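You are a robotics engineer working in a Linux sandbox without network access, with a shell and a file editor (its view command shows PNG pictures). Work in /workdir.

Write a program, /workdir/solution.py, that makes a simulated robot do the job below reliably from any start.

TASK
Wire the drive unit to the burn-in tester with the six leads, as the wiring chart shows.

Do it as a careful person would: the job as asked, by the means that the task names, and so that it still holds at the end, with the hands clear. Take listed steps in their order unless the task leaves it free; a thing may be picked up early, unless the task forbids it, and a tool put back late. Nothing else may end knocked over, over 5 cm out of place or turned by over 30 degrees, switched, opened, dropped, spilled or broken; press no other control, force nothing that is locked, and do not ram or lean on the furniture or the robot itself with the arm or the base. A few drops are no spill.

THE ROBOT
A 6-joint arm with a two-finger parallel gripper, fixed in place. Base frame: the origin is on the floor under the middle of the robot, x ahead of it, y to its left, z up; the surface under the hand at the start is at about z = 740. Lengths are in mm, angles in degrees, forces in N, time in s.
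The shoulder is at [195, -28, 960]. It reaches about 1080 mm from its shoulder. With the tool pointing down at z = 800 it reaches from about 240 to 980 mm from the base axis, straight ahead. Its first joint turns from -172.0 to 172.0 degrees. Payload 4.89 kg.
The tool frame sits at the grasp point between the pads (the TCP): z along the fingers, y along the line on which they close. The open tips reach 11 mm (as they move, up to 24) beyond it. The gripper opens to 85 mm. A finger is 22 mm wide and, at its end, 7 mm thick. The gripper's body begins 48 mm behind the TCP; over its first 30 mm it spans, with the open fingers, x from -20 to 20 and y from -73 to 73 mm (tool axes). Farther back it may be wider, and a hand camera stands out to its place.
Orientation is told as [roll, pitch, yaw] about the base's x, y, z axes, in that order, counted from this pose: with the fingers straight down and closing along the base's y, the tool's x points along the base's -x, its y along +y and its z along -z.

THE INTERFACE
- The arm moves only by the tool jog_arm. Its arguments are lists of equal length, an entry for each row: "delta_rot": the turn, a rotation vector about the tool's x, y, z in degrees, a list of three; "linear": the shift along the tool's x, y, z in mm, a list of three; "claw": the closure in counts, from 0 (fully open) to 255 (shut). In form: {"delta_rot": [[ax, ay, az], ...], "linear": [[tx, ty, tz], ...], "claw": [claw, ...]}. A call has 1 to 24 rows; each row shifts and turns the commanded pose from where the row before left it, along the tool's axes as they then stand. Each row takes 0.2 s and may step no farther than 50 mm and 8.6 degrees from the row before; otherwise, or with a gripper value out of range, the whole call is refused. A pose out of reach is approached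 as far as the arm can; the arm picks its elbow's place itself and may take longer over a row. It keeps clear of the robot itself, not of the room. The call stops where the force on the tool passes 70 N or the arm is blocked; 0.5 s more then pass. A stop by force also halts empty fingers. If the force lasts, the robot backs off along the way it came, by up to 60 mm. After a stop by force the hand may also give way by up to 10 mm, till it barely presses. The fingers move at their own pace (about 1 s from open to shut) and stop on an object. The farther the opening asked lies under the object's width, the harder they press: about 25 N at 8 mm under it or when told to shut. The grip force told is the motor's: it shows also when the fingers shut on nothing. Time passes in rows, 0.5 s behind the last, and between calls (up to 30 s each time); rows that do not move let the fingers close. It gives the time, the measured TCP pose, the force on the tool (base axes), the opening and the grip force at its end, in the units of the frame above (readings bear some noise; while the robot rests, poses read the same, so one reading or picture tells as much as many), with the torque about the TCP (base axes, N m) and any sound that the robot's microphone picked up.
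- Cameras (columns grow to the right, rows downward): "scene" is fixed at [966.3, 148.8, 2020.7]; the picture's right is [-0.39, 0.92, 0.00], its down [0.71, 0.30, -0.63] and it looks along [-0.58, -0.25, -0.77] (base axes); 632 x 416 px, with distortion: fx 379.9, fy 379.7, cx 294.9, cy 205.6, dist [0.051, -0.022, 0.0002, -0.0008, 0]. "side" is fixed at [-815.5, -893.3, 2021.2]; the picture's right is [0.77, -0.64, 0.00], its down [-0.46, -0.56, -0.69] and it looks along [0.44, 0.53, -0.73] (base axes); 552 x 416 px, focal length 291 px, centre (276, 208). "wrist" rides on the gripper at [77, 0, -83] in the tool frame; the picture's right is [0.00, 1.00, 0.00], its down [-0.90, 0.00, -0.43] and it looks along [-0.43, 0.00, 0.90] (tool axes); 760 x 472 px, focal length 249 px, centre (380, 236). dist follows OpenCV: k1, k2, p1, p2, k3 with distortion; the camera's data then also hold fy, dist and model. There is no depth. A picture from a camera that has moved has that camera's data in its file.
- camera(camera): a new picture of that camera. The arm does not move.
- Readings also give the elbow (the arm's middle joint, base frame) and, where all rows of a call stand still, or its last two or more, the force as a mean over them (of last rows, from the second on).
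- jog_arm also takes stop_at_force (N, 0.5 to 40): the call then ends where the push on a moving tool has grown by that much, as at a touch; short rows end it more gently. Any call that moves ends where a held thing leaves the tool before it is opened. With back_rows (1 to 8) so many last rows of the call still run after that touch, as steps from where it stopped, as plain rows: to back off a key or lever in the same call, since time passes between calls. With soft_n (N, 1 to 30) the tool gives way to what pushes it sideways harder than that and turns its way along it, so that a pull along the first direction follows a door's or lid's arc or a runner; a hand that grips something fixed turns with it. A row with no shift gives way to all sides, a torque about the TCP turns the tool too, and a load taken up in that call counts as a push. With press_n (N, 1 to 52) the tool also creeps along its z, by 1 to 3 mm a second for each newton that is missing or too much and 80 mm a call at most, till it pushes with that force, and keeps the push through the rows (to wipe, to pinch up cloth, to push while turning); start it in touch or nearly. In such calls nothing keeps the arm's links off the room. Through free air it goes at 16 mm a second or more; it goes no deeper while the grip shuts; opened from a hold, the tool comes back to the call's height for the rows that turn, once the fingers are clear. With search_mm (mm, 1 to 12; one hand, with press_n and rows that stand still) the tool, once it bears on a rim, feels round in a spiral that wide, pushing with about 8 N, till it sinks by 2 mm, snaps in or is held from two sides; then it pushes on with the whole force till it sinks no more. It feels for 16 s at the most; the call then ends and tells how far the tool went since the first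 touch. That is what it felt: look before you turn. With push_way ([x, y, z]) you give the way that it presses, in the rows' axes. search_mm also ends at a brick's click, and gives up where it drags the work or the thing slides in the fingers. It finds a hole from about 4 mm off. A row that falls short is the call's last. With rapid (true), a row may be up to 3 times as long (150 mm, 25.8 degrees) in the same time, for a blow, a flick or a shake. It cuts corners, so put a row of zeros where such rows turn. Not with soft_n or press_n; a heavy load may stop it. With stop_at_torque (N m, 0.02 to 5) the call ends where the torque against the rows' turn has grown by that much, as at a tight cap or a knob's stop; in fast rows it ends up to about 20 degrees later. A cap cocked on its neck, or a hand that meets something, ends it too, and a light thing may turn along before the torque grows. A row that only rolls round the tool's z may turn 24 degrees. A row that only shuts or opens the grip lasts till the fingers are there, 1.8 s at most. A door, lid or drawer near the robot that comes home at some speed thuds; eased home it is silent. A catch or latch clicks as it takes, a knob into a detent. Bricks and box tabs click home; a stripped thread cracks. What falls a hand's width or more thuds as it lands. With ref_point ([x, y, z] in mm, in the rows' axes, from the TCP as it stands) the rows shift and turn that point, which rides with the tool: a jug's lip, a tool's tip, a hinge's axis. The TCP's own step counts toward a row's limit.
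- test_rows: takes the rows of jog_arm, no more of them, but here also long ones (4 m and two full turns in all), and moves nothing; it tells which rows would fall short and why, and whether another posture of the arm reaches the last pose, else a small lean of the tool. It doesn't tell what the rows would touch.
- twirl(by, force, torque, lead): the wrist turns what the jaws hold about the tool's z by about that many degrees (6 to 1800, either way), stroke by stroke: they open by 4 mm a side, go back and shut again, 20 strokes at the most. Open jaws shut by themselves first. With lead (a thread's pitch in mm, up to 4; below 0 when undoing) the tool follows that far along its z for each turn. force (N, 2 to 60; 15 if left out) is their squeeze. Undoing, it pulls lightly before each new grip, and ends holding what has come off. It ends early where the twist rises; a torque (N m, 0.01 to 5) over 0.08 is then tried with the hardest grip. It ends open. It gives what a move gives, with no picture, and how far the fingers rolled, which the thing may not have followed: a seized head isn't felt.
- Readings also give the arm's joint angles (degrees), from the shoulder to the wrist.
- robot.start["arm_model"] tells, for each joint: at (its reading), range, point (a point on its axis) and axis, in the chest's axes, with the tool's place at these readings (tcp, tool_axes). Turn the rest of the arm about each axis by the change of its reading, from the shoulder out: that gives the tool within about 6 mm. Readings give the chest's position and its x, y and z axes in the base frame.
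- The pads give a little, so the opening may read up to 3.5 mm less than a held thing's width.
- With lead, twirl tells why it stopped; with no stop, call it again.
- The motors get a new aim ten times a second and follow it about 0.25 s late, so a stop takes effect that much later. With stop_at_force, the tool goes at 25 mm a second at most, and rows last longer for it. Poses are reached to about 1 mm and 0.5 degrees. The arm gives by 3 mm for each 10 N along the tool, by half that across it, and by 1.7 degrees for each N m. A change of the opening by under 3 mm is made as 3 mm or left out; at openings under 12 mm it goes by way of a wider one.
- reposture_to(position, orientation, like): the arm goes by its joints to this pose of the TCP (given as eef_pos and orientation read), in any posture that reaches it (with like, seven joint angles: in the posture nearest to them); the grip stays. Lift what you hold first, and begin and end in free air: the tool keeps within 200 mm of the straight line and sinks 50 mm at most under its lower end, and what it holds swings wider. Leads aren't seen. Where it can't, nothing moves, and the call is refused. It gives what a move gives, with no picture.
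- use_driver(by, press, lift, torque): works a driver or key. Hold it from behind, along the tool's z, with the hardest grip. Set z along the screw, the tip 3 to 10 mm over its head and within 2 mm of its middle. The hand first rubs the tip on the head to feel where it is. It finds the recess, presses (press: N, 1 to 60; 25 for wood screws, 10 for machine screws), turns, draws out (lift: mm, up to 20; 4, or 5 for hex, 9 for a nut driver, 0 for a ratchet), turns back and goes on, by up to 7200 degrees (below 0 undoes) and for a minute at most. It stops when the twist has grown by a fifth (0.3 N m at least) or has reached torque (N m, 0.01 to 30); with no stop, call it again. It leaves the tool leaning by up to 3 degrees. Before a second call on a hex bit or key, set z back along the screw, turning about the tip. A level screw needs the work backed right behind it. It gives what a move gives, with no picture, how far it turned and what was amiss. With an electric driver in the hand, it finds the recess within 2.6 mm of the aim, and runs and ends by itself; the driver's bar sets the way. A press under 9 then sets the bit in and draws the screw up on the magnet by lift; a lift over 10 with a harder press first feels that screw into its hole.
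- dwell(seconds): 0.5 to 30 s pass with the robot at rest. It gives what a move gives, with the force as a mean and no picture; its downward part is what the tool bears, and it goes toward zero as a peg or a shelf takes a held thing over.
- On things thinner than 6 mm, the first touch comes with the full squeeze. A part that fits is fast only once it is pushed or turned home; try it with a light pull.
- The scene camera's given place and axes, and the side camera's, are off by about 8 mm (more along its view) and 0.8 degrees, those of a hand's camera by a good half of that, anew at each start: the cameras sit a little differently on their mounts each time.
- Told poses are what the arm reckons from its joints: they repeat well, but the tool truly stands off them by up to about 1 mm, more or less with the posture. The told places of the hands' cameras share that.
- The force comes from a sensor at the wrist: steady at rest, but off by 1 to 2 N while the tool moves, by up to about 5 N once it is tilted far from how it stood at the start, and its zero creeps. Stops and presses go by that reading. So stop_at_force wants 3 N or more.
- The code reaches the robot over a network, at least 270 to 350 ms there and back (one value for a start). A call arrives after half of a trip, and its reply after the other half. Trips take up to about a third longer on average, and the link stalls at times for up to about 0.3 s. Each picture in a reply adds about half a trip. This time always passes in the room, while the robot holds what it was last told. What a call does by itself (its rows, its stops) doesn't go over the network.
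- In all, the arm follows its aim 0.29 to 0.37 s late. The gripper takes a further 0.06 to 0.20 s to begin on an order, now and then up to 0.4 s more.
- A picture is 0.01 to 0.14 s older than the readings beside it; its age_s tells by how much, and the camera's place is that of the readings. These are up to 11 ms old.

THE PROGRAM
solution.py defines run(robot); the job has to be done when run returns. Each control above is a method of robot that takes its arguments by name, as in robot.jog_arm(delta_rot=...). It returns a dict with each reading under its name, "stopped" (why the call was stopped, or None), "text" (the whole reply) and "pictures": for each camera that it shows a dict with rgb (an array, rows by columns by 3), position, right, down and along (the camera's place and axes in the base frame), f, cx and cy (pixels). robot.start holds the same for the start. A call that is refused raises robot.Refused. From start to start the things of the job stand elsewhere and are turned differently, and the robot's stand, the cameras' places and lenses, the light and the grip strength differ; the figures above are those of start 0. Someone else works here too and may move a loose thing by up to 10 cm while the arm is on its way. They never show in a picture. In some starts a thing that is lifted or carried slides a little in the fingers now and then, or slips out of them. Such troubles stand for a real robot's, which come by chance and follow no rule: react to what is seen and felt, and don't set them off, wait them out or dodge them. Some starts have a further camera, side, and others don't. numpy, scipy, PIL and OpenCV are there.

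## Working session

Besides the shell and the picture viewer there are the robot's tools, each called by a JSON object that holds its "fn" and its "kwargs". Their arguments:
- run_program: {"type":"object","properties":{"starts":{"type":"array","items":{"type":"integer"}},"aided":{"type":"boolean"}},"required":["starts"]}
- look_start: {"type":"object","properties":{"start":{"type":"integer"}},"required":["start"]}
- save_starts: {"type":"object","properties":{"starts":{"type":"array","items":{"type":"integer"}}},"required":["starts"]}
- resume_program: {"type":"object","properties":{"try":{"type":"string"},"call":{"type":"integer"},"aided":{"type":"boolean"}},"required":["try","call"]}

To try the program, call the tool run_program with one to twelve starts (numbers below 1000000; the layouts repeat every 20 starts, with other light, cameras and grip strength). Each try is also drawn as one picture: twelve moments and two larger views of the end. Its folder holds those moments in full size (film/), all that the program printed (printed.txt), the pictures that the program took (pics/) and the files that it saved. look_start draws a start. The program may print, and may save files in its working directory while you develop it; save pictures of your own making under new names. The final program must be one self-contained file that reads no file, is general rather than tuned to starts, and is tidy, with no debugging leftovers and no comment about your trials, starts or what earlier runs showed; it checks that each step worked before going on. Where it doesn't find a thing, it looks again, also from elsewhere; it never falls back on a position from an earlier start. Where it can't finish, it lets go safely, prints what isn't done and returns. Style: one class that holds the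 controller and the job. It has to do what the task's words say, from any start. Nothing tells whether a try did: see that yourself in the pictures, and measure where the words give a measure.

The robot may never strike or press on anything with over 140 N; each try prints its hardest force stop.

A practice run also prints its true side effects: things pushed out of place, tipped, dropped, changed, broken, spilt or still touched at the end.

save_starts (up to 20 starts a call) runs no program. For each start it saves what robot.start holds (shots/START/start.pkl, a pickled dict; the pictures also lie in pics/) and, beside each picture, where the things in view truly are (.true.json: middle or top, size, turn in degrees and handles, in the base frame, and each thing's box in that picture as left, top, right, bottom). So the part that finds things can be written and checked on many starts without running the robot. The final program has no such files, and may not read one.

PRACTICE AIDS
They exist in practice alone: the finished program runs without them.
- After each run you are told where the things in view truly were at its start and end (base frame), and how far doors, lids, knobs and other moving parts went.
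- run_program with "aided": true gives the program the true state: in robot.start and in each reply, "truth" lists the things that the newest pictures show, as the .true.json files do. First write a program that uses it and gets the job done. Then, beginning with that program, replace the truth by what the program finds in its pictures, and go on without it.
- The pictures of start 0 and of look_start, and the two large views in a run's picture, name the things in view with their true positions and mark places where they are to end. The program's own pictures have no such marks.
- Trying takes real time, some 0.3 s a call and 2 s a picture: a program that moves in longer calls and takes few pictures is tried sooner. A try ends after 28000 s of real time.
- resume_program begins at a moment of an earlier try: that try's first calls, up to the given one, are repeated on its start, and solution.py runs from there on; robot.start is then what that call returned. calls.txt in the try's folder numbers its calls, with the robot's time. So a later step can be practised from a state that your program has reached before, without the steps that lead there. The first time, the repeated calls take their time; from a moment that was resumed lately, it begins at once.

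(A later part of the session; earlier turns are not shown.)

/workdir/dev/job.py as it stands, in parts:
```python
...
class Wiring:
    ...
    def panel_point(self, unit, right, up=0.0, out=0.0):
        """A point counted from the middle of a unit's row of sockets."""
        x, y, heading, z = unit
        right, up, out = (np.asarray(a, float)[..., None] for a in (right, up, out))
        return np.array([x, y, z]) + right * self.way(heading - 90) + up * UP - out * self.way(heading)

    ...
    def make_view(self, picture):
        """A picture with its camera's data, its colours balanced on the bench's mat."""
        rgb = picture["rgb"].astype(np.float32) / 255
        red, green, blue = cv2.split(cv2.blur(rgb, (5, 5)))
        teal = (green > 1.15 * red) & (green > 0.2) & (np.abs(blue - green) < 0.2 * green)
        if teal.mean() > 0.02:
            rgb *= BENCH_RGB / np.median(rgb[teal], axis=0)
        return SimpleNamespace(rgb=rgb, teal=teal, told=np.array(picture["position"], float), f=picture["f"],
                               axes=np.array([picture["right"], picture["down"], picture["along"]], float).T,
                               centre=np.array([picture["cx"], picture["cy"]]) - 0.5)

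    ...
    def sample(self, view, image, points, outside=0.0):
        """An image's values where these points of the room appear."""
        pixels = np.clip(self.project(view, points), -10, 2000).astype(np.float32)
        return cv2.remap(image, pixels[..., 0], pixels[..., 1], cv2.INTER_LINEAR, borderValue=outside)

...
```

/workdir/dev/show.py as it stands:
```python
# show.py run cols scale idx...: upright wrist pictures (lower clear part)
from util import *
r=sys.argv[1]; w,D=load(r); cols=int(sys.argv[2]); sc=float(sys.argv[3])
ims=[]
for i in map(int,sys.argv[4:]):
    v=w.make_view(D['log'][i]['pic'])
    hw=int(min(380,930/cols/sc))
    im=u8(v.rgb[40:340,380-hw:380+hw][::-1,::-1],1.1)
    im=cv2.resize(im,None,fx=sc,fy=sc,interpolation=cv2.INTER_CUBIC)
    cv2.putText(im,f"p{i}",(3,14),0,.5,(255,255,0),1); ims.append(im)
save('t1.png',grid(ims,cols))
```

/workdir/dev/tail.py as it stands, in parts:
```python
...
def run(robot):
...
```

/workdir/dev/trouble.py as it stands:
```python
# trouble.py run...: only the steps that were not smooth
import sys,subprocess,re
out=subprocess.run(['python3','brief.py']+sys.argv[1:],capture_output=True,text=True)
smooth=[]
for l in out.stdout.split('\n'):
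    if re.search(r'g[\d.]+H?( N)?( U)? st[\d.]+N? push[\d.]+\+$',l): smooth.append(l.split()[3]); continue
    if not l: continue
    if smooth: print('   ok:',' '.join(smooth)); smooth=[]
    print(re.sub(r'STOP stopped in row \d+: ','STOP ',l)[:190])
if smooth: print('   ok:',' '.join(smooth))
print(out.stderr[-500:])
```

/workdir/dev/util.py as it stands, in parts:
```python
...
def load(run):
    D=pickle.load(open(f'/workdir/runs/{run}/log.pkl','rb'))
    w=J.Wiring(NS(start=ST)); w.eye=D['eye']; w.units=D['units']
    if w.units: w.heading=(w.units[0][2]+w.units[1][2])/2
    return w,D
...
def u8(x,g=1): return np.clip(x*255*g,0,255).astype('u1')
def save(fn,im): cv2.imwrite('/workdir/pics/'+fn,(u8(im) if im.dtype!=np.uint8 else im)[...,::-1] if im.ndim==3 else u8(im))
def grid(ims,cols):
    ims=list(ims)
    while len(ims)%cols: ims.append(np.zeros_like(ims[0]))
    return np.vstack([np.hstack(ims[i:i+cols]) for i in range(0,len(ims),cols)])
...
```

{"fn": "run_program", "kwargs": {"starts": [326,302,309,312,316,318,319,323,322,331]}}

```text
start 326: the program ran to its end; ended at 841 s after 393 calls; force stops 0; side effects: none; picture: runs/018_start326/film.png
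truly, at the start (base frame, mm): red test lead middle [474.0, -384.0, 742.0]; red test plug middle [545.0, -500.0, 746.0], turned -152.0 degrees; red test plug middle [506.0, -523.0, 746.0], turned -160.0 degrees; black test lead middle [678.0, -194.0, 742.0]; black test plug middle [759.0, -307.0, 746.0], turned -154.0 degrees; black test plug middle [719.0, -327.0, 746.0], turned -154.0 degrees; white test lead middle [256.0, -544.0, 742.0]; white test plug middle [371.0, -621.0, 745.0], turned -133.0 degrees; white test plug middle [341.0, -654.0, 745.0], turned -133.0 degrees; yellow test lead middle [638.0, -300.0, 742.0]; yellow test plug middle [719.0, -415.0, 746.0], turned -136.0 degrees; blue test lead middle [361.0, -499.0, 742.0]; blue test plug middle [462.0, -596.0, 746.0], turned -143.0 degrees; blue test plug middle [427.0, -622.0, 746.0], turned -143.0 degrees; green test lead middle [564.0, -361.0, 742.0]; green test plug middle [672.0, -456.0, 745.0], turned -135.0 degrees
truly, at the end (base frame, mm): red test lead middle [627.0, -467.0, 759.0]; red test plug middle [819.0, -417.0, 780.0], turned -135.0 degrees; red test plug middle [589.0, -647.0, 780.0], turned -135.0 degrees; black test lead middle [619.0, -448.0, 760.0]; black test plug middle [794.0, -442.0, 780.0], turned -135.0 degrees; black test plug middle [614.0, -622.0, 780.0], turned -135.0 degrees; white test lead middle [577.0, -532.0, 771.0]; white test plug middle [768.0, -467.0, 780.0], turned -135.0 degrees; white test plug middle [512.0, -723.0, 780.0], turned -135.0 degrees; yellow test lead middle [554.0, -556.0, 765.0]; yellow test plug middle [743.0, -493.0, 780.0], turned -135.0 degrees; yellow test plug middle [487.0, -749.0, 780.0], turned -135.0 degrees; blue test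 lead middle [552.0, -506.0, 760.0]; blue test plug middle [718.0, -518.0, 780.0], turned -135.0 degrees; blue test plug middle [563.0, -673.0, 780.0], turned -135.0 degrees; green test lead middle [548.0, -536.0, 757.0]
All six leads are wired as the chart shows.
12 seated

start 302: the program ran to its end; ended at 1487 s after 727 calls; force stops 0; side effects: none; picture: runs/018_start302/film.png
truly, at the start (base frame, mm): red test lead middle [308.0, -341.0, 743.0]; red test plug middle [374.0, -463.0, 746.0], turned -159.0 degrees; red test plug middle [334.0, -479.0, 746.0], turned -160.0 degrees; black test lead middle [458.0, -273.0, 742.0]; black test plug middle [595.0, -297.0, 746.0], turned -109.0 degrees; black test plug middle [581.0, -338.0, 746.0], turned -109.0 degrees; white test lead middle [155.0, -591.0, 742.0]; white test plug middle [249.0, -692.0, 745.0], turned -146.0 degrees; white test plug middle [213.0, -717.0, 745.0], turned -146.0 degrees; yellow test lead middle [359.0, -302.0, 745.0]; yellow test plug middle [496.0, -341.0, 746.0], turned -115.0 degrees; yellow test plug middle [469.0, -385.0, 746.0], turned -122.0 degrees; blue test lead middle [239.0, -508.0, 742.0]; blue test plug middle [342.0, -603.0, 746.0], turned -142.0 degrees; blue test plug middle [307.0, -630.0, 746.0], turned -142.0 degrees; green test lead middle [406.0, -362.0, 743.0]
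truly, at the end (base frame, mm): red test lead middle [448.0, -449.0, 763.0]; red test plug middle [643.0, -381.0, 780.0], turned -135.0 degrees; red test plug middle [412.0, -612.0, 780.0], turned -135.0 degrees; black test lead middle [436.0, -475.0, 766.0]; black test plug middle [616.0, -406.0, 780.0], turned -134.0 degrees; black test plug middle [437.0, -586.0, 780.0], turned -135.0 degrees; white test lead middle [399.0, -508.0, 766.0]; white test plug middle [591.0, -431.0, 780.0], turned -134.0 degrees; white test plug middle [335.0, -687.0, 780.0], turned -135.0 degrees; yellow test lead middle [385.0, -525.0, 774.0]; yellow test plug middle [311.0, -713.0, 780.0], turned -136.0 degrees; yellow test plug middle [566.0, -458.0, 780.0], turned -136.0 degrees; blue test lead middle [369.0, -505.0, 764.0]; blue test plug middle [541.0, -483.0, 780.0], turned -134.0 degrees; blue test plug middle [387.0, -637.0, 780.0], turned -135.0 degrees; green test lead middle [406.0, -515.0, 764.0]
All six leads are wired as the chart shows.
12 seated

start 309: the program ran to its end; ended at 1518 s after 703 calls; force stops 0; side effects: none; picture: runs/018_start309/film.png
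truly, at the start (base frame, mm): red test lead middle [315.0, -382.0, 742.0]; red test plug middle [421.0, -473.0, 746.0], turned -140.0 degrees; red test plug middle [387.0, -502.0, 746.0], turned -140.0 degrees; black test lead middle [580.0, -266.0, 742.0]; black test plug middle [692.0, -349.0, 746.0], turned -135.0 degrees; black test plug middle [661.0, -380.0, 746.0], turned -135.0 degrees; white test lead middle [157.0, -528.0, 744.0]; white test plug middle [226.0, -656.0, 745.0], turned -157.0 degrees; white test plug middle [174.0, -659.0, 745.0], turned -156.0 degrees; yellow test lead middle [445.0, -339.0, 744.0]; yellow test plug middle [561.0, -413.0, 746.0], turned -133.0 degrees; yellow test plug middle [530.0, -452.0, 746.0], turned -139.0 degrees; blue test lead middle [178.0, -513.0, 744.0]; blue test plug middle [311.0, -569.0, 746.0], turned -117.0 degrees; blue test plug middle [284.0, -594.0, 746.0], turned -119.0 degrees; green test lead middle [474.0, -384.0, 744.0]
truly, at the end (base frame, mm): red test lead middle [485.0, -467.0, 759.0]; red test plug middle [678.0, -417.0, 780.0], turned -135.0 degrees; red test plug middle [447.0, -647.0, 780.0], turned -135.0 degrees; black test lead middle [478.0, -448.0, 759.0]; black test plug middle [652.0, -442.0, 780.0], turned -135.0 degrees; black test plug middle [473.0, -622.0, 780.0], turned -135.0 degrees; white test lead middle [449.0, -549.0, 785.0]; white test plug middle [626.0, -467.0, 780.0], turned -133.0 degrees; white test plug middle [370.0, -723.0, 780.0], turned -135.0 degrees; yellow test lead middle [412.0, -556.0, 766.0]; yellow test plug middle [602.0, -493.0, 780.0], turned -134.0 degrees; yellow test plug middle [346.0, -749.0, 780.0], turned -135.0 degrees; blue test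 lead middle [445.0, -533.0, 776.0]; blue test plug middle [576.0, -518.0, 780.0], turned -135.0 degrees; blue test plug middle [422.0, -672.0, 780.0], turned -136.0 degrees; green test lead middle [414.0, -528.0, 758.0]
All six leads are wired as the chart shows.
12 seated

start 312: the program ran to its end; ended at 939 s after 418 calls; force stops 0; side effects: none; picture: runs/018_start312/film.png
truly, at the start (base frame, mm): red test lead middle [286.0, -366.0, 744.0]; red test plug middle [337.0, -504.0, 746.0], turned -172.0 degrees; red test plug middle [275.0, -500.0, 746.0], turned -168.0 degrees; black test lead middle [475.0, -150.0, 742.0]; black test plug middle [557.0, -264.0, 746.0], turned -153.0 degrees; black test plug middle [518.0, -283.0, 746.0], turned -153.0 degrees; white test lead middle [106.0, -579.0, 743.0]; white test plug middle [165.0, -705.0, 745.0], turned -163.0 degrees; white test plug middle [122.0, -715.0, 745.0], turned -164.0 degrees; yellow test lead middle [386.0, -237.0, 742.0]; yellow test plug middle [484.0, -336.0, 746.0], turned -144.0 degrees; yellow test plug middle [449.0, -362.0, 746.0], turned -144.0 degrees; blue test lead middle [62.0, -500.0, 743.0]; blue test plug middle [200.0, -517.0, 746.0], turned -113.0 degrees; blue test plug middle [189.0, -559.0, 746.0], turned -103.0 degrees; green test lead middle [243.0, -364.0, 743.0]
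truly, at the end (base frame, mm): red test lead middle [383.0, -426.0, 760.0]; red test plug middle [572.0, -381.0, 780.0], turned -135.0 degrees; red test plug middle [341.0, -612.0, 780.0], turned -135.0 degrees; black test lead middle [368.0, -416.0, 760.0]; black test plug middle [546.0, -407.0, 780.0], turned -135.0 degrees; black test plug middle [367.0, -586.0, 780.0], turned -135.0 degrees; white test lead middle [334.0, -503.0, 771.0]; white test plug middle [520.0, -431.0, 780.0], turned -136.0 degrees; white test plug middle [264.0, -687.0, 780.0], turned -135.0 degrees; yellow test lead middle [301.0, -527.0, 770.0]; yellow test plug middle [496.0, -458.0, 780.0], turned -135.0 degrees; yellow test plug middle [240.0, -713.0, 780.0], turned -135.0 degrees; blue test lead middle [342.0, -477.0, 765.0]; blue test plug middle [470.0, -483.0, 780.0], turned -134.0 degrees; blue test plug middle [316.0, -637.0, 780.0], turned -136.0 degrees; green test lead middle [278.0, -500.0, 755.0]
All six leads are wired as the chart shows.
12 seated

start 316: the program ran to its end; ended at 1160 s after 547 calls; force stops 0; side effects: none; picture: runs/018_start316/film.png
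truly, at the start (base frame, mm): red test lead middle [250.0, -444.0, 742.0]; red test plug middle [388.0, -464.0, 746.0], turned -107.0 degrees; red test plug middle [375.0, -506.0, 746.0], turned -107.0 degrees; black test lead middle [595.0, -196.0, 742.0]; black test plug middle [713.0, -270.0, 746.0], turned -131.0 degrees; black test plug middle [684.0, -303.0, 746.0], turned -131.0 degrees; white test lead middle [191.0, -589.0, 743.0]; white test plug middle [303.0, -669.0, 745.0], turned -134.0 degrees; white test plug middle [273.0, -701.0, 745.0], turned -135.0 degrees; yellow test lead middle [505.0, -262.0, 742.0]; yellow test plug middle [632.0, -319.0, 746.0], turned -123.0 degrees; yellow test plug middle [608.0, -356.0, 746.0], turned -123.0 degrees; blue test lead middle [134.0, -490.0, 743.0]; blue test plug middle [276.0, -516.0, 746.0], turned -108.0 degrees; blue test plug middle [255.0, -544.0, 746.0], turned -101.0 degrees; green test lead middle [342.0, -404.0, 742.0]
truly, at the end (base frame, mm): red test lead middle [454.0, -422.0, 758.0]; red test plug middle [642.0, -381.0, 780.0], turned -134.0 degrees; red test plug middle [412.0, -612.0, 780.0], turned -136.0 degrees; black test lead middle [443.0, -413.0, 759.0]; black test plug middle [617.0, -407.0, 780.0], turned -135.0 degrees; black test plug middle [438.0, -586.0, 780.0], turned -135.0 degrees; white test lead middle [401.0, -496.0, 766.0]; white test plug middle [591.0, -431.0, 780.0], turned -134.0 degrees; white test plug middle [335.0, -687.0, 780.0], turned -135.0 degrees; yellow test lead middle [373.0, -520.0, 768.0]; yellow test plug middle [566.0, -458.0, 780.0], turned -135.0 degrees; yellow test plug middle [310.0, -713.0, 780.0], turned -135.0 degrees; blue test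 lead middle [373.0, -473.0, 760.0]; blue test plug middle [541.0, -483.0, 780.0], turned -135.0 degrees; blue test plug middle [387.0, -637.0, 780.0], turned -135.0 degrees; green test lead middle [346.0, -507.0, 758.0]
All six leads are wired as the chart shows.
12 seated

start 318: the program ran to its end; ended at 1112 s after 521 calls; force stops 0; side effects: none; picture: runs/018_start318/film.png
truly, at the start (base frame, mm): red test lead middle [334.0, -427.0, 744.0]; red test plug middle [377.0, -555.0, 746.0], turned -168.0 degrees; red test plug middle [347.0, -570.0, 746.0], turned -170.0 degrees; black test lead middle [543.0, -308.0, 742.0]; black test plug middle [659.0, -385.0, 746.0], turned -133.0 degrees; black test plug middle [629.0, -418.0, 746.0], turned -133.0 degrees; white test lead middle [112.0, -737.0, 742.0]; white test plug middle [237.0, -797.0, 745.0], turned -125.0 degrees; white test plug middle [212.0, -833.0, 745.0], turned -125.0 degrees; yellow test lead middle [452.0, -328.0, 742.0]; yellow test plug middle [557.0, -420.0, 746.0], turned -140.0 degrees; yellow test plug middle [524.0, -448.0, 746.0], turned -140.0 degrees; blue test lead middle [275.0, -559.0, 742.0]; blue test plug middle [340.0, -683.0, 746.0], turned -161.0 degrees; blue test plug middle [298.0, -697.0, 746.0], turned -161.0 degrees; green test lead middle [387.0, -435.0, 742.0]
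truly, at the end (base frame, mm): red test lead middle [457.0, -495.0, 762.0]; red test plug middle [643.0, -452.0, 780.0], turned -135.0 degrees; red test plug middle [412.0, -682.0, 780.0], turned -135.0 degrees; black test lead middle [437.0, -491.0, 757.0]; black test plug middle [617.0, -477.0, 780.0], turned -135.0 degrees; black test plug middle [438.0, -657.0, 780.0], turned -135.0 degrees; white test lead middle [401.0, -568.0, 765.0]; white test plug middle [591.0, -502.0, 780.0], turned -135.0 degrees; white test plug middle [335.0, -758.0, 780.0], turned -135.0 degrees; yellow test lead middle [371.0, -592.0, 769.0]; yellow test plug middle [566.0, -528.0, 780.0], turned -135.0 degrees; yellow test plug middle [310.0, -784.0, 780.0], turned -135.0 degrees; blue test lead middle [370.0, -546.0, 760.0]; blue test plug middle [541.0, -554.0, 780.0], turned -135.0 degrees; blue test plug middle [387.0, -708.0, 780.0], turned -135.0 degrees; green test lead middle [388.0, -563.0, 759.0]
All six leads are wired as the chart shows.
12 seated

start 319: the program ran to its end; ended at 815 s after 393 calls; force stops 0; side effects: none; picture: runs/018_start319/film.png
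truly, at the start (base frame, mm): red test lead middle [388.0, -344.0, 742.0]; red test plug middle [478.0, -451.0, 746.0], turned -149.0 degrees; red test plug middle [441.0, -474.0, 746.0], turned -149.0 degrees; black test lead middle [640.0, -169.0, 742.0]; black test plug middle [777.0, -195.0, 746.0], turned -110.0 degrees; black test plug middle [762.0, -236.0, 746.0], turned -110.0 degrees; white test lead middle [140.0, -547.0, 742.0]; white test plug middle [277.0, -567.0, 745.0], turned -107.0 degrees; white test plug middle [264.0, -609.0, 745.0], turned -107.0 degrees; yellow test lead middle [452.0, -230.0, 743.0]; yellow test plug middle [584.0, -272.0, 746.0], turned -115.0 degrees; yellow test plug middle [567.0, -314.0, 746.0], turned -120.0 degrees; blue test lead middle [248.0, -409.0, 742.0]; blue test plug middle [357.0, -495.0, 746.0], turned -137.0 degrees; blue test plug middle [325.0, -525.0, 746.0], turned -137.0 degrees; green test lead middle [455.0, -290.0, 743.0]
truly, at the end (base frame, mm): red test lead middle [530.0, -351.0, 761.0]; red test plug middle [713.0, -310.0, 780.0], turned -135.0 degrees; red test plug middle [483.0, -541.0, 780.0], turned -135.0 degrees; black test lead middle [512.0, -342.0, 761.0]; black test plug middle [688.0, -336.0, 780.0], turned -135.0 degrees; black test plug middle [508.0, -515.0, 780.0], turned -135.0 degrees; white test lead middle [471.0, -426.0, 772.0]; white test plug middle [662.0, -361.0, 780.0], turned -135.0 degrees; white test plug middle [406.0, -617.0, 780.0], turned -135.0 degrees; yellow test lead middle [450.0, -455.0, 767.0]; yellow test plug middle [637.0, -387.0, 780.0], turned -135.0 degrees; yellow test plug middle [381.0, -643.0, 780.0], turned -136.0 degrees; blue test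 lead middle [447.0, -399.0, 760.0]; blue test plug middle [612.0, -412.0, 780.0], turned -135.0 degrees; blue test plug middle [457.0, -566.0, 780.0], turned -135.0 degrees; green test lead middle [428.0, -466.0, 763.0]
All six leads are wired as the chart shows.
12 seated

start 323: the program ran to its end; ended at 1036 s after 479 calls; force stops 0; side effects: none; picture: runs/018_start323/film.png
truly, at the start (base frame, mm): red test lead middle [323.0, -399.0, 743.0]; red test plug middle [464.0, -439.0, 746.0], turned -111.0 degrees; red test plug middle [434.0, -468.0, 746.0], turned -113.0 degrees; black test lead middle [699.0, -236.0, 742.0]; black test plug middle [836.0, -264.0, 746.0], turned -111.0 degrees; black test plug middle [820.0, -305.0, 746.0], turned -111.0 degrees; white test lead middle [231.0, -522.0, 742.0]; white test plug middle [313.0, -634.0, 745.0], turned -153.0 degrees; white test plug middle [274.0, -654.0, 745.0], turned -153.0 degrees; yellow test lead middle [564.0, -250.0, 742.0]; yellow test plug middle [689.0, -311.0, 746.0], turned -125.0 degrees; yellow test plug middle [664.0, -347.0, 746.0], turned -125.0 degrees; blue test lead middle [265.0, -427.0, 743.0]; blue test plug middle [382.0, -503.0, 746.0], turned -130.0 degrees; blue test plug middle [353.0, -537.0, 746.0], turned -131.0 degrees; green test lead middle [434.0, -367.0, 742.0]
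truly, at the end (base frame, mm): red test lead middle [554.0, -401.0, 759.0]; red test plug middle [749.0, -346.0, 780.0], turned -135.0 degrees; red test plug middle [518.0, -576.0, 780.0], turned -135.0 degrees; black test lead middle [548.0, -377.0, 761.0]; black test plug middle [723.0, -371.0, 780.0], turned -135.0 degrees; black test plug middle [544.0, -551.0, 780.0], turned -135.0 degrees; white test lead middle [507.0, -461.0, 770.0]; white test plug middle [697.0, -396.0, 780.0], turned -135.0 degrees; white test plug middle [441.0, -652.0, 780.0], turned -135.0 degrees; yellow test lead middle [478.0, -486.0, 768.0]; yellow test plug middle [672.0, -422.0, 780.0], turned -135.0 degrees; yellow test plug middle [417.0, -678.0, 780.0], turned -135.0 degrees; blue test lead middle [488.0, -432.0, 758.0]; blue test plug middle [647.0, -448.0, 780.0], turned -135.0 degrees; blue test plug middle [493.0, -602.0, 780.0], turned -135.0 degrees; green test lead middle [476.0, -462.0, 757.0]
All six leads are wired as the chart shows.
12 seated

start 322: the program ran to its end; ended at 997 s after 454 calls; force stops 0; side effects: none; picture: runs/018_start322/film.png
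truly, at the start (base frame, mm): red test lead middle [308.0, -341.0, 743.0]; red test plug middle [375.0, -463.0, 746.0], turned -159.0 degrees; red test plug middle [334.0, -479.0, 746.0], turned -160.0 degrees; black test lead middle [458.0, -273.0, 742.0]; black test plug middle [595.0, -297.0, 746.0], turned -109.0 degrees; black test plug middle [581.0, -338.0, 746.0], turned -109.0 degrees; white test lead middle [155.0, -591.0, 742.0]; white test plug middle [250.0, -692.0, 745.0], turned -146.0 degrees; white test plug middle [213.0, -717.0, 745.0], turned -146.0 degrees; yellow test lead middle [359.0, -302.0, 745.0]; yellow test plug middle [497.0, -341.0, 746.0], turned -115.0 degrees; yellow test plug middle [469.0, -385.0, 746.0], turned -122.0 degrees; blue test lead middle [239.0, -508.0, 742.0]; blue test plug middle [342.0, -603.0, 746.0], turned -142.0 degrees; blue test plug middle [307.0, -630.0, 746.0], turned -142.0 degrees; green test lead middle [406.0, -362.0, 743.0]
truly, at the end (base frame, mm): red test lead middle [463.0, -463.0, 772.0]; red test plug middle [642.0, -381.0, 780.0], turned -134.0 degrees; red test plug middle [412.0, -612.0, 780.0], turned -135.0 degrees; black test lead middle [467.0, -448.0, 759.0]; black test plug middle [617.0, -406.0, 780.0], turned -135.0 degrees; black test plug middle [438.0, -586.0, 780.0], turned -135.0 degrees; white test lead middle [403.0, -495.0, 769.0]; white test plug middle [591.0, -431.0, 780.0], turned -135.0 degrees; white test plug middle [335.0, -687.0, 780.0], turned -135.0 degrees; yellow test lead middle [406.0, -552.0, 781.0]; yellow test plug middle [566.0, -457.0, 780.0], turned -134.0 degrees; yellow test plug middle [310.0, -713.0, 780.0], turned -135.0 degrees; blue test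 lead middle [380.0, -497.0, 756.0]; blue test plug middle [541.0, -483.0, 780.0], turned -135.0 degrees; blue test plug middle [387.0, -637.0, 780.0], turned -135.0 degrees; green test lead middle [404.0, -506.0, 771.0]
All six leads are wired as the chart shows.
12 seated

start 331: the program ran to its end; ended at 698 s after 333 calls; force stops 0; side effects: none; picture: runs/018_start331/film.png
truly, at the start (base frame, mm): red test lead middle [439.0, -276.0, 750.0]; red test plug middle [538.0, -362.0, 746.0], turned -141.0 degrees; red test plug middle [504.0, -391.0, 746.0], turned -140.0 degrees; black test lead middle [608.0, -54.0, 742.0]; black test plug middle [704.0, -156.0, 746.0], turned -146.0 degrees; black test plug middle [668.0, -180.0, 746.0], turned -146.0 degrees; white test lead middle [188.0, -358.0, 742.0]; white test plug middle [224.0, -492.0, 745.0], turned -174.0 degrees; white test plug middle [181.0, -496.0, 745.0], turned -174.0 degrees; yellow test lead middle [427.0, -235.0, 742.0]; yellow test plug middle [561.0, -252.0, 746.0], turned -112.0 degrees; yellow test plug middle [556.0, -295.0, 746.0], turned -111.0 degrees; blue test lead middle [278.0, -316.0, 742.0]; blue test plug middle [348.0, -437.0, 746.0], turned -159.0 degrees; blue test plug middle [307.0, -453.0, 746.0], turned -159.0 degrees; green test lead middle [373.0, -246.0, 744.0]
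truly, at the end (base frame, mm): red test lead middle [491.0, -324.0, 765.0]; red test plug middle [678.0, -275.0, 780.0], turned -135.0 degrees; red test plug middle [448.0, -506.0, 780.0], turned -135.0 degrees; black test lead middle [477.0, -307.0, 762.0]; black test plug middle [653.0, -301.0, 780.0], turned -135.0 degrees; black test plug middle [473.0, -480.0, 780.0], turned -135.0 degrees; white test lead middle [437.0, -390.0, 771.0]; white test plug middle [627.0, -325.0, 780.0], turned -135.0 degrees; white test plug middle [371.0, -581.0, 780.0], turned -135.0 degrees; yellow test lead middle [411.0, -417.0, 766.0]; yellow test plug middle [602.0, -352.0, 780.0], turned -135.0 degrees; yellow test plug middle [346.0, -607.0, 780.0], turned -135.0 degrees; blue test lead middle [405.0, -376.0, 758.0]; blue test plug middle [576.0, -377.0, 780.0], turned -135.0 degrees; blue test plug middle [422.0, -531.0, 780.0], turned -135.0 degrees; green test lead middle [391.0, -388.0, 756.0]
All six leads are wired as the chart shows.
12 seated
```

```bash
cd /workdir/dev && python3 trouble.py 018_start326 018_start302 018_start309 018_start312 018_start316 018_start318 018_start319 018_start323 018_start322 018_start331 | cut -c1-175; cat > ends.py <<'EOF'
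# ends.py run... : last inspection view of each unit, rectified
from util import *
ims=[]
for r in sys.argv[1:]:
    w,D=load(r)
    for k in (0,1):
        c=w.panel_point(w.units[k],0,0,5)
        L=[L for L in D['log'] if abs(L['pic']['position'][2]-975)<6 and np.linalg.norm(np.array(L['pic']['position'])[:2]-c[:2])<80][-1]
        v=w.make_view(L['pic'])
        R,O=np.meshgrid(np.arange(-112,112,.5),np.arange(-8,62,.5))
        im=u8(w.sample(v,v.rgb,w.panel_point(w.units[k],R,0,O)),1.1).copy()
        im[int((28+8)/.5),::4]=(255,0,255)
        if k==0: cv2.putText(im,r,(3,135),0,.45,(0,0,0),1)
        ims.append(im)
save('t2.png',grid(ims,4))
EOF
python3 ends.py 018_start326 018_start302 018_start309 018_start312 018_start316 018_start318 018_start319 018_start323 018_start322 018_start331
```

```text
== 018_start326
   ok: red1 red0 green1
188s p27 c91 green0 h25 s0.78/0.88 NOFIT DRAW 1.87 PINCH 3.10 drawn 3.10
   ok: green0
282s p39 c136 yellow1 h0 s0.73/0.83 bl132/132 DRAW 1.58 PINCH 3.10 drawn 3.10
   ok: yellow1
384s p51 c181 yellow0 h66 s0.70/0.78 bl115/114 DRAW 17.5 PINCH 2.80 drawn 2.80
431s p57 c202 yellow0 h71 s0.80/0.89 bl89/89 DRAW 7.7 PINCH 2.80 drawn 2.80
   ok: yellow0 black1 black0 blue0 blue1 white0 white1
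== 018_start302
   ok: red1 red0
131s p21 c67 black1 h38 s0.00/0.68/0.47 bl348/255 DRAW 7.0 PINCH 2.80 drawn 2.80
   ok: black0
225s p33 c113 black1 h79 s0.52/0.65 bl143/143 DRAW 2.85 PINCH 3.20 drawn 3.20
   ok: black1 green1
371s p51 c182 green0 h-37 s0.73/0.88 bl15/15 NOFIT DRAW 5.3 PINCH 3.20 drawn 3.20
   ok: green0
459s p63 c227 blue0 h-7 s0.59/0.70 bl217/168 DRAW 1.21 PINCH 3.20 drawn 3.20 HOMEblack1:1.00
   ok: blue0 blue1
613s p82 c307 yellow1 h57 s0.64/0.71 bl225/216 DRAW 19.2 PINCH 3.20 SNAG[46 -82 -0 3 -1 -0] drawn SHORT 3.20
654s p88 c328 yellow1 h79 s0.51/0.50 bl338/275 DRAW 4.41 PINCH 3.20 SNAG[96 -28 -1 3 -1 -0] drawn SHORT 3.20
692s p94 c349 yellow1 h77 s0.54/0.51 bl258/228 DRAW 16.1 PINCH 2.40 drawn 2.40
734s p100 c370 yellow0 h80 s0.81/0.89 bl1/1 pre(0.81,2,2.5) dn3.6 g11.6 LAY
   ok: yellow0
827s p112 c416 yellow1 h58 s0.67/0.70 bl207/207 DRAW 21.6 dn1.0 PINCH 3.60 SNAG[26 -110 0 1 -3 -1] drawn SHORT 3.60
869s p118 c437 yellow1 h55 s0.82/0.90 bl220/220 DRAW 25.0 PINCH 2.40 drawn 2.40
914s p124 c458 yellow1 h57 s0.83/0.90 bl118/118 DRAW 35.5 dn3.3 PINCH 0.00
951s p130 c476 yellow1 h56 s0.84/0.91 bl97/97 DRAW 32.2 dn3.1 PINCH 5.6 drawn 6.0
1000s p136 c497 yellow1 h59 s0.71/0.91 bl150/150 DRAW 35.3 dn8.3 PINCH 0.40
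1036s p142 c515 yellow1 h58 s0.73/0.90 bl132/132 DRAW 41.0 dn3.4 PINCH 4.40 SNAG(left)[26 -1 2 5 -3 0] drawn SHORT 4.40
1078s p148 c536 yellow1 h51 s0.68/0.76 bl12/2 pre(0.66,6,1.2) g12.4 N U SNAG[132 152 -2 4 2 -3] st12.4 LAY SNAG[3 0 -2 4 1 -3] HOMEyellow0:1.00
1159s p156 c574 yellow1 h48 s0.56/0.78 bl112/112 DRAW 36.1 dn0.9 PINCH 12.0
   ok: white0 white1
1300s p174 c640 yellow1 h59 s0.65/0.66 bl181/129 DRAW 7.6 dn10.9 PINCH 2.80 SNAG[4 7 2 3 2 -0] drawn SHORT 2.40
1337s p180 c661 yellow1 h58 s0.72/0.88 bl176/176 DRAW 39.0 dn8.3 PINCH 0.00
1371s p186 c679 yellow1 h58 s0.75/0.88 bl193/193 DRAW 46.5 dn2.0 PINCH 3.20 drawn 2.80
   ok: yellow1
== 018_start309
   ok: red1 red0 green1
191s p27 c91 green0 h-43 s0.74/0.88 NOFIT DRAW 3.53 PINCH 3.20 drawn 3.20
   ok: green0
287s p39 c137 yellow1 h57 s0.60/0.71/0.69 bl246/246 DRAW 11.8 PINCH 2.30 drawn 2.30
335s p45 c158 yellow0 h74 s0.56/0.57 bl111/111 DRAW 9.9 PINCH 2.00 drawn 2.00
   ok: yellow0
441s p57 c204 yellow1 h60 s0.74/0.80 bl182/182 DRAW 3.78 PINCH 2.90 drawn 2.30
493s p63 c226 yellow1 h-35 s0.82/0.84 bl202/202 DRAW 1.58 PINCH 2.90 drawn 2.90
   ok: yellow1
596s p75 c271 black1 h-1 s0.00/0.66/0.64 bl62/62 DRAW 1.27 PINCH 3.20 drawn 3.20
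   ok: black1 black0 blue0
793s p99 c364 blue1 h-36 s0.61/0.69 bl174/140 DRAW 1.89 PINCH 3.20 drawn 3.20
   ok: blue1 white0
946s p117 c433 white1 h-112 s0.69/0.85 pre(0.69,7,0.1) g16.7
982s p123 c450 white1 h-112 s0.71/0.84 pre(0.70,7,0.7) g16.7
1016s p129 c467 white1 h-111 s0.73/0.84 DRAW 1.50 dn8.6 PINCH 11.5
1054s p135 c485 white1 h-108 s0.71/0.85 pre(0.70,6,1.4) g16.7
1088s p141 c502 white1 h-109 s0.74/0.83 DRAW 3.58 dn7.8 PINCH 11.5
1130s p147 c520 white1 h-107 s0.70/0.86 pre(0.71,6,0.7) dn1.8 g16.7
1165s p153 c537 white1 h-108 s0.73/0.84 DRAW 2.86 dn15.4 PINCH 0.00
1200s p159 c554 white1 h-108 s0.72/0.84 pre(0.71,8,-0.4) g16.7H
1236s p165 c571 white1 h-108 s0.73/0.84 DRAW 19.8 dn8.3 PINCH 11.5
1274s p171 c589 white1 h-104 s0.70/0.88 pre(0.71,6,0.8) g11.2H LAY
1319s p177 c611 white1 h-38 s0.72/0.82 DRAW 1.12 PINCH 2.90 drawn 2.90
1361s p183 c632 white1 h-50 s0.69/0.81 pre(0.72,8,1.0) g11.2 LAY
1406s p189 c654 white1 h-36 s0.63/0.77 DRAW 1.12 PINCH 2.90 drawn 2.90
1449s p195 c675 white1 h-26 s0.73/0.78 g15.1H U st15.1 push1.0- SEARCH10.2- rock10.7- rock17.2+
== 018_start312
   ok: green1 green0
132s p21 c67 red1 h19 s0.82/0.89 g12.0 U st12.0 push2.2- SEARCH7.4- rock9.1- rock16.1- rock20.3+
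   ok: red0 black1
309s p39 c143 black0 h67 s0.70/0.79 g11.6 st11.6 push2.7- SEARCH10.3- rock17.2+
   ok: blue0
421s p51 c193 blue1 h-49 s0.82/0.88 bl108/108 DRAW 1.67 PINCH 3.20 drawn 3.20
470s p57 c214 blue1 h-54 s0.82/0.89 g11.6 U st11.6 push10.6- rock11.3- rock16.7+
   ok: white0 white1
641s p75 c288 yellow1 h-8 s0.69/0.72 bl66/58 DRAW 1.19 PINCH 3.60 drawn 3.60
   ok: yellow1
744s p87 c333 yellow0 h81 s0.81/0.86 bl49/49 DRAW 13.2 PINCH 3.20 drawn 3.20
800s p93 c356 yellow0 h97 s0.85/0.88 bl76/76 DRAW 3.43 PINCH 3.20 drawn 3.20
848s p99 c377 yellow0 h96 s0.86/0.91 g12.4 U st12.4 push15.8+ HOMEyellow0:1.50 SNAG[2 -2 -26 0 -0 1] SNAG[-0 19 0 -2 -0 0]
== 018_start316
   ok: green1 green0 red1
170s p27 c91 red0 h23 s0.81/0.90 bl114/114 DRAW 8.2 PINCH 2.70 drawn 2.70 [white1 gap 13.8]
221s p33 c113 red0 h51 s0.79/0.87 g11.8 N U st11.8 push12.7- rock13.4- rock13.4- rock13.5- rock13.7- WIGGLE [True True] 0.07 [red0 gap 3.50] HOMEred0:1.88 [white1 gap 13.8]
   ok: black1
381s p48 c183 black0 h65 s0.67/0.76 g11.8 st11.8 push8.0- rock9.5- rock16.5+
   ok: blue0
485s p60 c233 blue1 h-31 s0.78/0.79 bl68/68 DRAW 1.61 dn3.1 PINCH 2.70 drawn 2.30
529s p66 c254 blue1 h-64 s0.81/0.87 bl26/26 DRAW 4.85 PINCH 3.00 drawn 3.00
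   ok: blue1 white0
684s p84 c324 white1 h115 s0.67/0.85 bl72/72 DRAW 13.6 PINCH 2.70 drawn 2.70
725s p90 c345 white1 h-63 s0.69/0.71 bl132/107 DRAW 11.9 PINCH 2.70 drawn 2.70
   ok: white1
826s p102 c391 yellow1 h5 s0.71/0.57 bl190/129 DRAW 2.37 PINCH 2.70 drawn 2.30
   ok: yellow1
927s p114 c436 yellow0 h83 s0.74/0.83 bl106/106 DRAW 9.6 PINCH 3.00 SNAG[110 -33 -1 2 -0 0] drawn SHORT 3.00
968s p120 c457 yellow0 h83 s0.76/0.84 bl123/123 DRAW 15.1 PINCH 2.30 drawn 2.30
1009s p126 c478 yellow0 h89 s0.82/0.86 bl55/55 DRAW 13.8 PINCH 2.70 drawn 2.70
1058s p132 c500 yellow0 h87 s0.60/0.67 bl176/111 DRAW 4.06 PINCH 2.30 drawn 2.30
   ok: yellow0
== 018_start318
   ok: black1 black0 red1
186s p27 c91 red0 h-19 s0.80/0.90 dn4.2 g11.5 LAY SNAG[3 -5 1 -1 2 5]
224s p33 c111 red0 h10 s0.82/0.90 bl207/207 DRAW 3.56 PINCH 3.20 drawn 3.20
273s p39 c133 red0 h12 s0.80/0.85 bl29/29 dn3.0 g11.5 LAY
317s p45 c155 red0 h0 s0.81/0.89 DRAW 6.1 PINCH 3.20 drawn 3.20
   ok: red0 green1
471s p63 c224 green0 h-36 s0.71/0.87 bl13/13 NOFIT DRAW 1.80 PINCH 3.60 drawn 3.60
   ok: green0
561s p75 c269 blue0 h-31 s0.60/0.83 bl109/109 DRAW 1.99 PINCH 3.20 drawn 3.20
   ok: blue0 blue1 white0 white1
810s p105 c386 yellow1 h-5 s0.73/0.77 bl128/113 DRAW 1.89 PINCH 3.20 drawn 3.20
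   ok: yellow1
910s p117 c431 yellow0 h76 s0.79/0.86 bl100/100 DRAW 9.9 PINCH 3.20 drawn 3.20
967s p123 c454 yellow0 h73 s0.85/0.91 bl63/63 DRAW 1.64 PINCH 3.60 drawn 3.60
1011s p129 c475 yellow0 h64 s0.79/0.86 bl52/52 DRAW 1.58 PINCH 3.20 drawn 3.20
   ok: yellow0
== 018_start319
   ok: green1 green0 yellow1 yellow0
231s p33 c115 red1 h-14 s0.79/0.76 bl135/96 DRAW 2.53 PINCH 3.10 drawn 2.80
   ok: red1
322s p45 c160 red0 h19 s0.60/0.74 bl218/170 DRAW 2.92 PINCH 3.10 drawn 3.10
   ok: red0
420s p57 c206 black1 h26 s0.81/0.63 NOFIT DRAW 1.60 PINCH 3.10 drawn 3.10
   ok: black1 black0
565s p75 c275 blue0 h-4 s0.62/0.74 bl122/102 DRAW 1.45 PINCH 3.10 drawn 3.10
   ok: blue0 blue1 white0 white1
== 018_start323
   ok: red1
78s p15 c43 red0 h20 s0.84/0.91 bl112/112 DRAW 6.6 dn0.9 PINCH 3.30 drawn 3.30
   ok: red0 green1 green0 blue1
336s p45 c161 blue0 h26 s0.68/0.76 bl254/212 DRAW 3.48 PINCH 2.90 drawn 2.40
   ok: blue0
440s p57 c207 yellow1 h11 s0.80/0.87 bl33/33 DRAW 1.90 PINCH 2.90 drawn 2.90
   ok: yellow1
542s p69 c252 yellow0 h73 s0.84/0.90 bl85/85 DRAW 13.8 PINCH 2.40 drawn 2.40
   ok: yellow0
656s p81 c299 black1 h-154 s0.00/ DRAW 3.49 dn0.9 PINCH 12.3
693s p87 c317 black1 h26 s0.72/0.83 NOFIT DRAW 2.56 PINCH 2.90 drawn 2.90
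   ok: black1
793s p99 c363 black0 h69 s0.71/0.80 dn0.8 g11.7 st11.7 push11.3- rock12.7- rock12.7- rock13.0- rock13.1- WIGGLE [True True] -0.00 [black0 gap 4.50] HOMEblack0:4.00
879s p108 c409 white0 h-16 s0.81/0.86/0.80 bl308/308 DRAW 2.12 PINCH 2.90 drawn 2.90
   ok: white0 white1
== 018_start322
   ok: red1 red0
132s p21 c67 black1 h38 s0.00/0.65/0.52 bl330/247 DRAW 7.2 PINCH 2.60 drawn 2.60
188s p27 c90 black1 h-45 s0.75/0.73 bl165/165 DRAW 2.56 PINCH 3.20 drawn 3.20
   ok: black0 black1 blue0 blue1
442s p57 c207 green1 h-55 s0.78/0.85 g14.1H U st14.1 push1.0- SEARCH15.1+
503s p63 c232 green0 h-27 s0.68/0.54 bl424/362 NOFIT DRAW 32.1 PINCH 3.20 SNAG[22 -84 -1 1 -2 0] drawn SHORT 3.20
   ok: green0
596s p75 c277 yellow1 h70 s0.76/0.88 NOFIT DRAW 15.4 PINCH 2.60 SNAG[52 -53 -1 3 -2 -0] drawn SHORT 2.90
638s p81 c298 yellow1 h90 s0.69/0.88 NOFIT DRAW 25.9 dn3.4 PINCH 4.80 SNAG[94 -95 2 2 -0 1] drawn SHORT 4.80
   ok: yellow0
731s p93 c343 yellow1 h111 s0.77/0.88 pre(0.80,8,1.9) g12.2 U st12.2F6 push3.1- SEARCH8.7- rock8.7- rock6.6- rock7.0- rock7.0- WIGGLE [True True] 0.07
833s p101 c379 yellow1 h5 s0.77/0.85 bl10/10 g12.2 U st12.2 push10.8- rock11.2- rock17.9+
   ok: white0 white1
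== 018_start331
   ok: red1 red0 green1 green0 blue1
275s p39 c139 blue0 h15 s0.63/0.73 bl190/151 DRAW 1.12 PINCH 3.20 drawn 3.20
   ok: blue0 yellow1 yellow0 black1 black0 white0 white1
```

View /workdir/pics/t2.png

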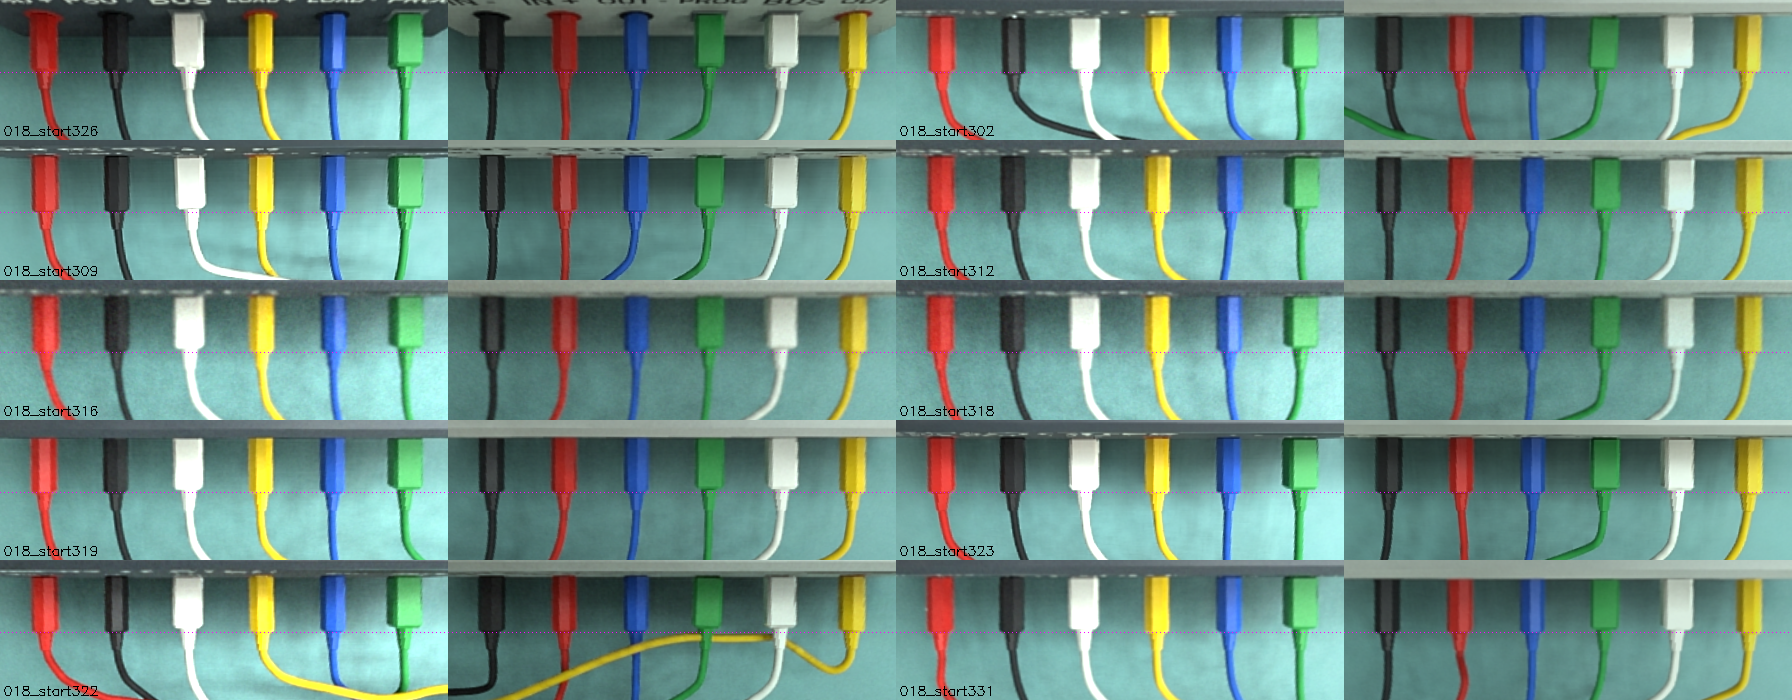

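```bash
cd /workdir/dev && grep "seat black 0" ../runs/018_start302/notes.txt | awk '{printf "%s:%s ",$2,$7}'; echo; grep " seat " ../runs/018_start302/notes.txt | tail -12; grep -h " home " ../runs/018*/notes.txt; python3 - <<'EOF'
from util import *
import re,collections
# per-colour bias against the unit's median, full units only
B=collections.defaultdict(list)
for f in sorted(glob.glob('/workdir/runs/01[5678]_*/notes.txt')):
    G=collections.defaultdict(dict)
    for l in open(f):
        p=l.split()
        if len(p)>6 and p[3]=='seat' and float(p[7])>9: G[p[1],p[5]][p[4]]=float(p[6])
    for u in '01':
        full=[g for k,g in G.items() if k[1]==u and len(g)==6]
        if full:
            g=full[-1]; m=np.median(list(g.values()))
            for c in g: B[c,u].append(g[c]-m)
for k in sorted(B): print(k,np.round(np.median(B[k]),2),np.round(np.std(B[k]),2),np.round(np.sort(B[k])[-4:],2))
w,D=load('018_start302'); ims=[]
for i in (30,31,66,67,len(D['log'])-2):
    v=w.make_view(D['log'][i]['pic'])
    R,O=np.meshgrid(np.arange(-105,0,.3),np.arange(-8,50,.3))
    ims.append(u8(w.sample(v,v.rgb,w.panel_point(w.units[0],R,0,O)),1.2))
save('t2.png',grid(ims,5))
EOF
python3 show.py 018_start309 4 1.5 117 118 119 129 130 131 171 173 177 183 189 195
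```

```text
p24:-5.0 p36:0.25 p54:0.50 p66:0.50 p85:0.25 p91:0.50 p97:0.50 p103:0.75 p115:0.75 p121:0.75 p127:0.75 p133:1.00 p139:1.00 p145:0.75 p152:1.00 p153:0.75 p159:1.25 p177:1.25 p183:1.50 p189:1.25 p197:1.25 
1481s p197 c724 seat red 0 0.50 13.0 6.0
1481s p197 c724 seat yellow 0 0.75 11.9 5.7
1481s p197 c724 seat green 0 0.00 14.9 6.5
1481s p197 c724 seat blue 0 0.50 12.0 5.7
1481s p197 c724 seat black 0 1.25 11.4 5.2
1481s p197 c724 seat white 0 0.75 15.5 7.1
1484s p198 c726 seat red 1 0.25 11.9 5.5
1484s p198 c726 seat yellow 1 0.00 12.7 5.7
1484s p198 c726 seat green 1 0.75 14.7 6.3
1484s p198 c726 seat blue 1 0.25 12.1 5.6
1484s p198 c726 seat black 1 0.00 12.1 5.5
1484s p198 c726 seat white 1 0.25 14.9 6.7
502s p67 c248 home black 1 1.00 3.19 True 11.6
1136s p152 c561 home yellow 0 1.00 2.21 True 11.6
911s p104 c403 home yellow 0 1.50 8.7 True 12.0
300s p38 c146 home red 0 1.88 4.69 True 11.8
857s p104 c396 home black 0 4.00 4.99 True 11.2
('black', '0') -0.44 0.3 [0.   0.   0.25 0.62]
('black', '1') -0.25 0.22 [0.   0.   0.   0.38]
('blue', '0') 0.0 0.12 [0.12 0.12 0.25 0.38]
('blue', '1') 0.0 0.22 [0.25 0.25 0.5  1.  ]
('green', '0') -0.25 0.2 [-0.12 -0.12  0.    0.25]
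('green', '1') 0.0 0.23 [0.25 0.5  0.5  0.5 ]
('red', '0') 0.0 0.13 [0.12 0.25 0.25 0.38]
('red', '1') 0.0 0.2 [0.25 0.25 0.5  0.5 ]
('white', '0') 0.25 0.19 [0.62 0.62 0.62 0.75]
('white', '1') 0.12 0.2 [0.5 0.5 0.5 0.5]
('yellow', '0') 0.12 0.16 [0.38 0.38 0.38 0.62]
('yellow', '1') 0.0 0.21 [0.38 0.5  0.62 0.75]
```

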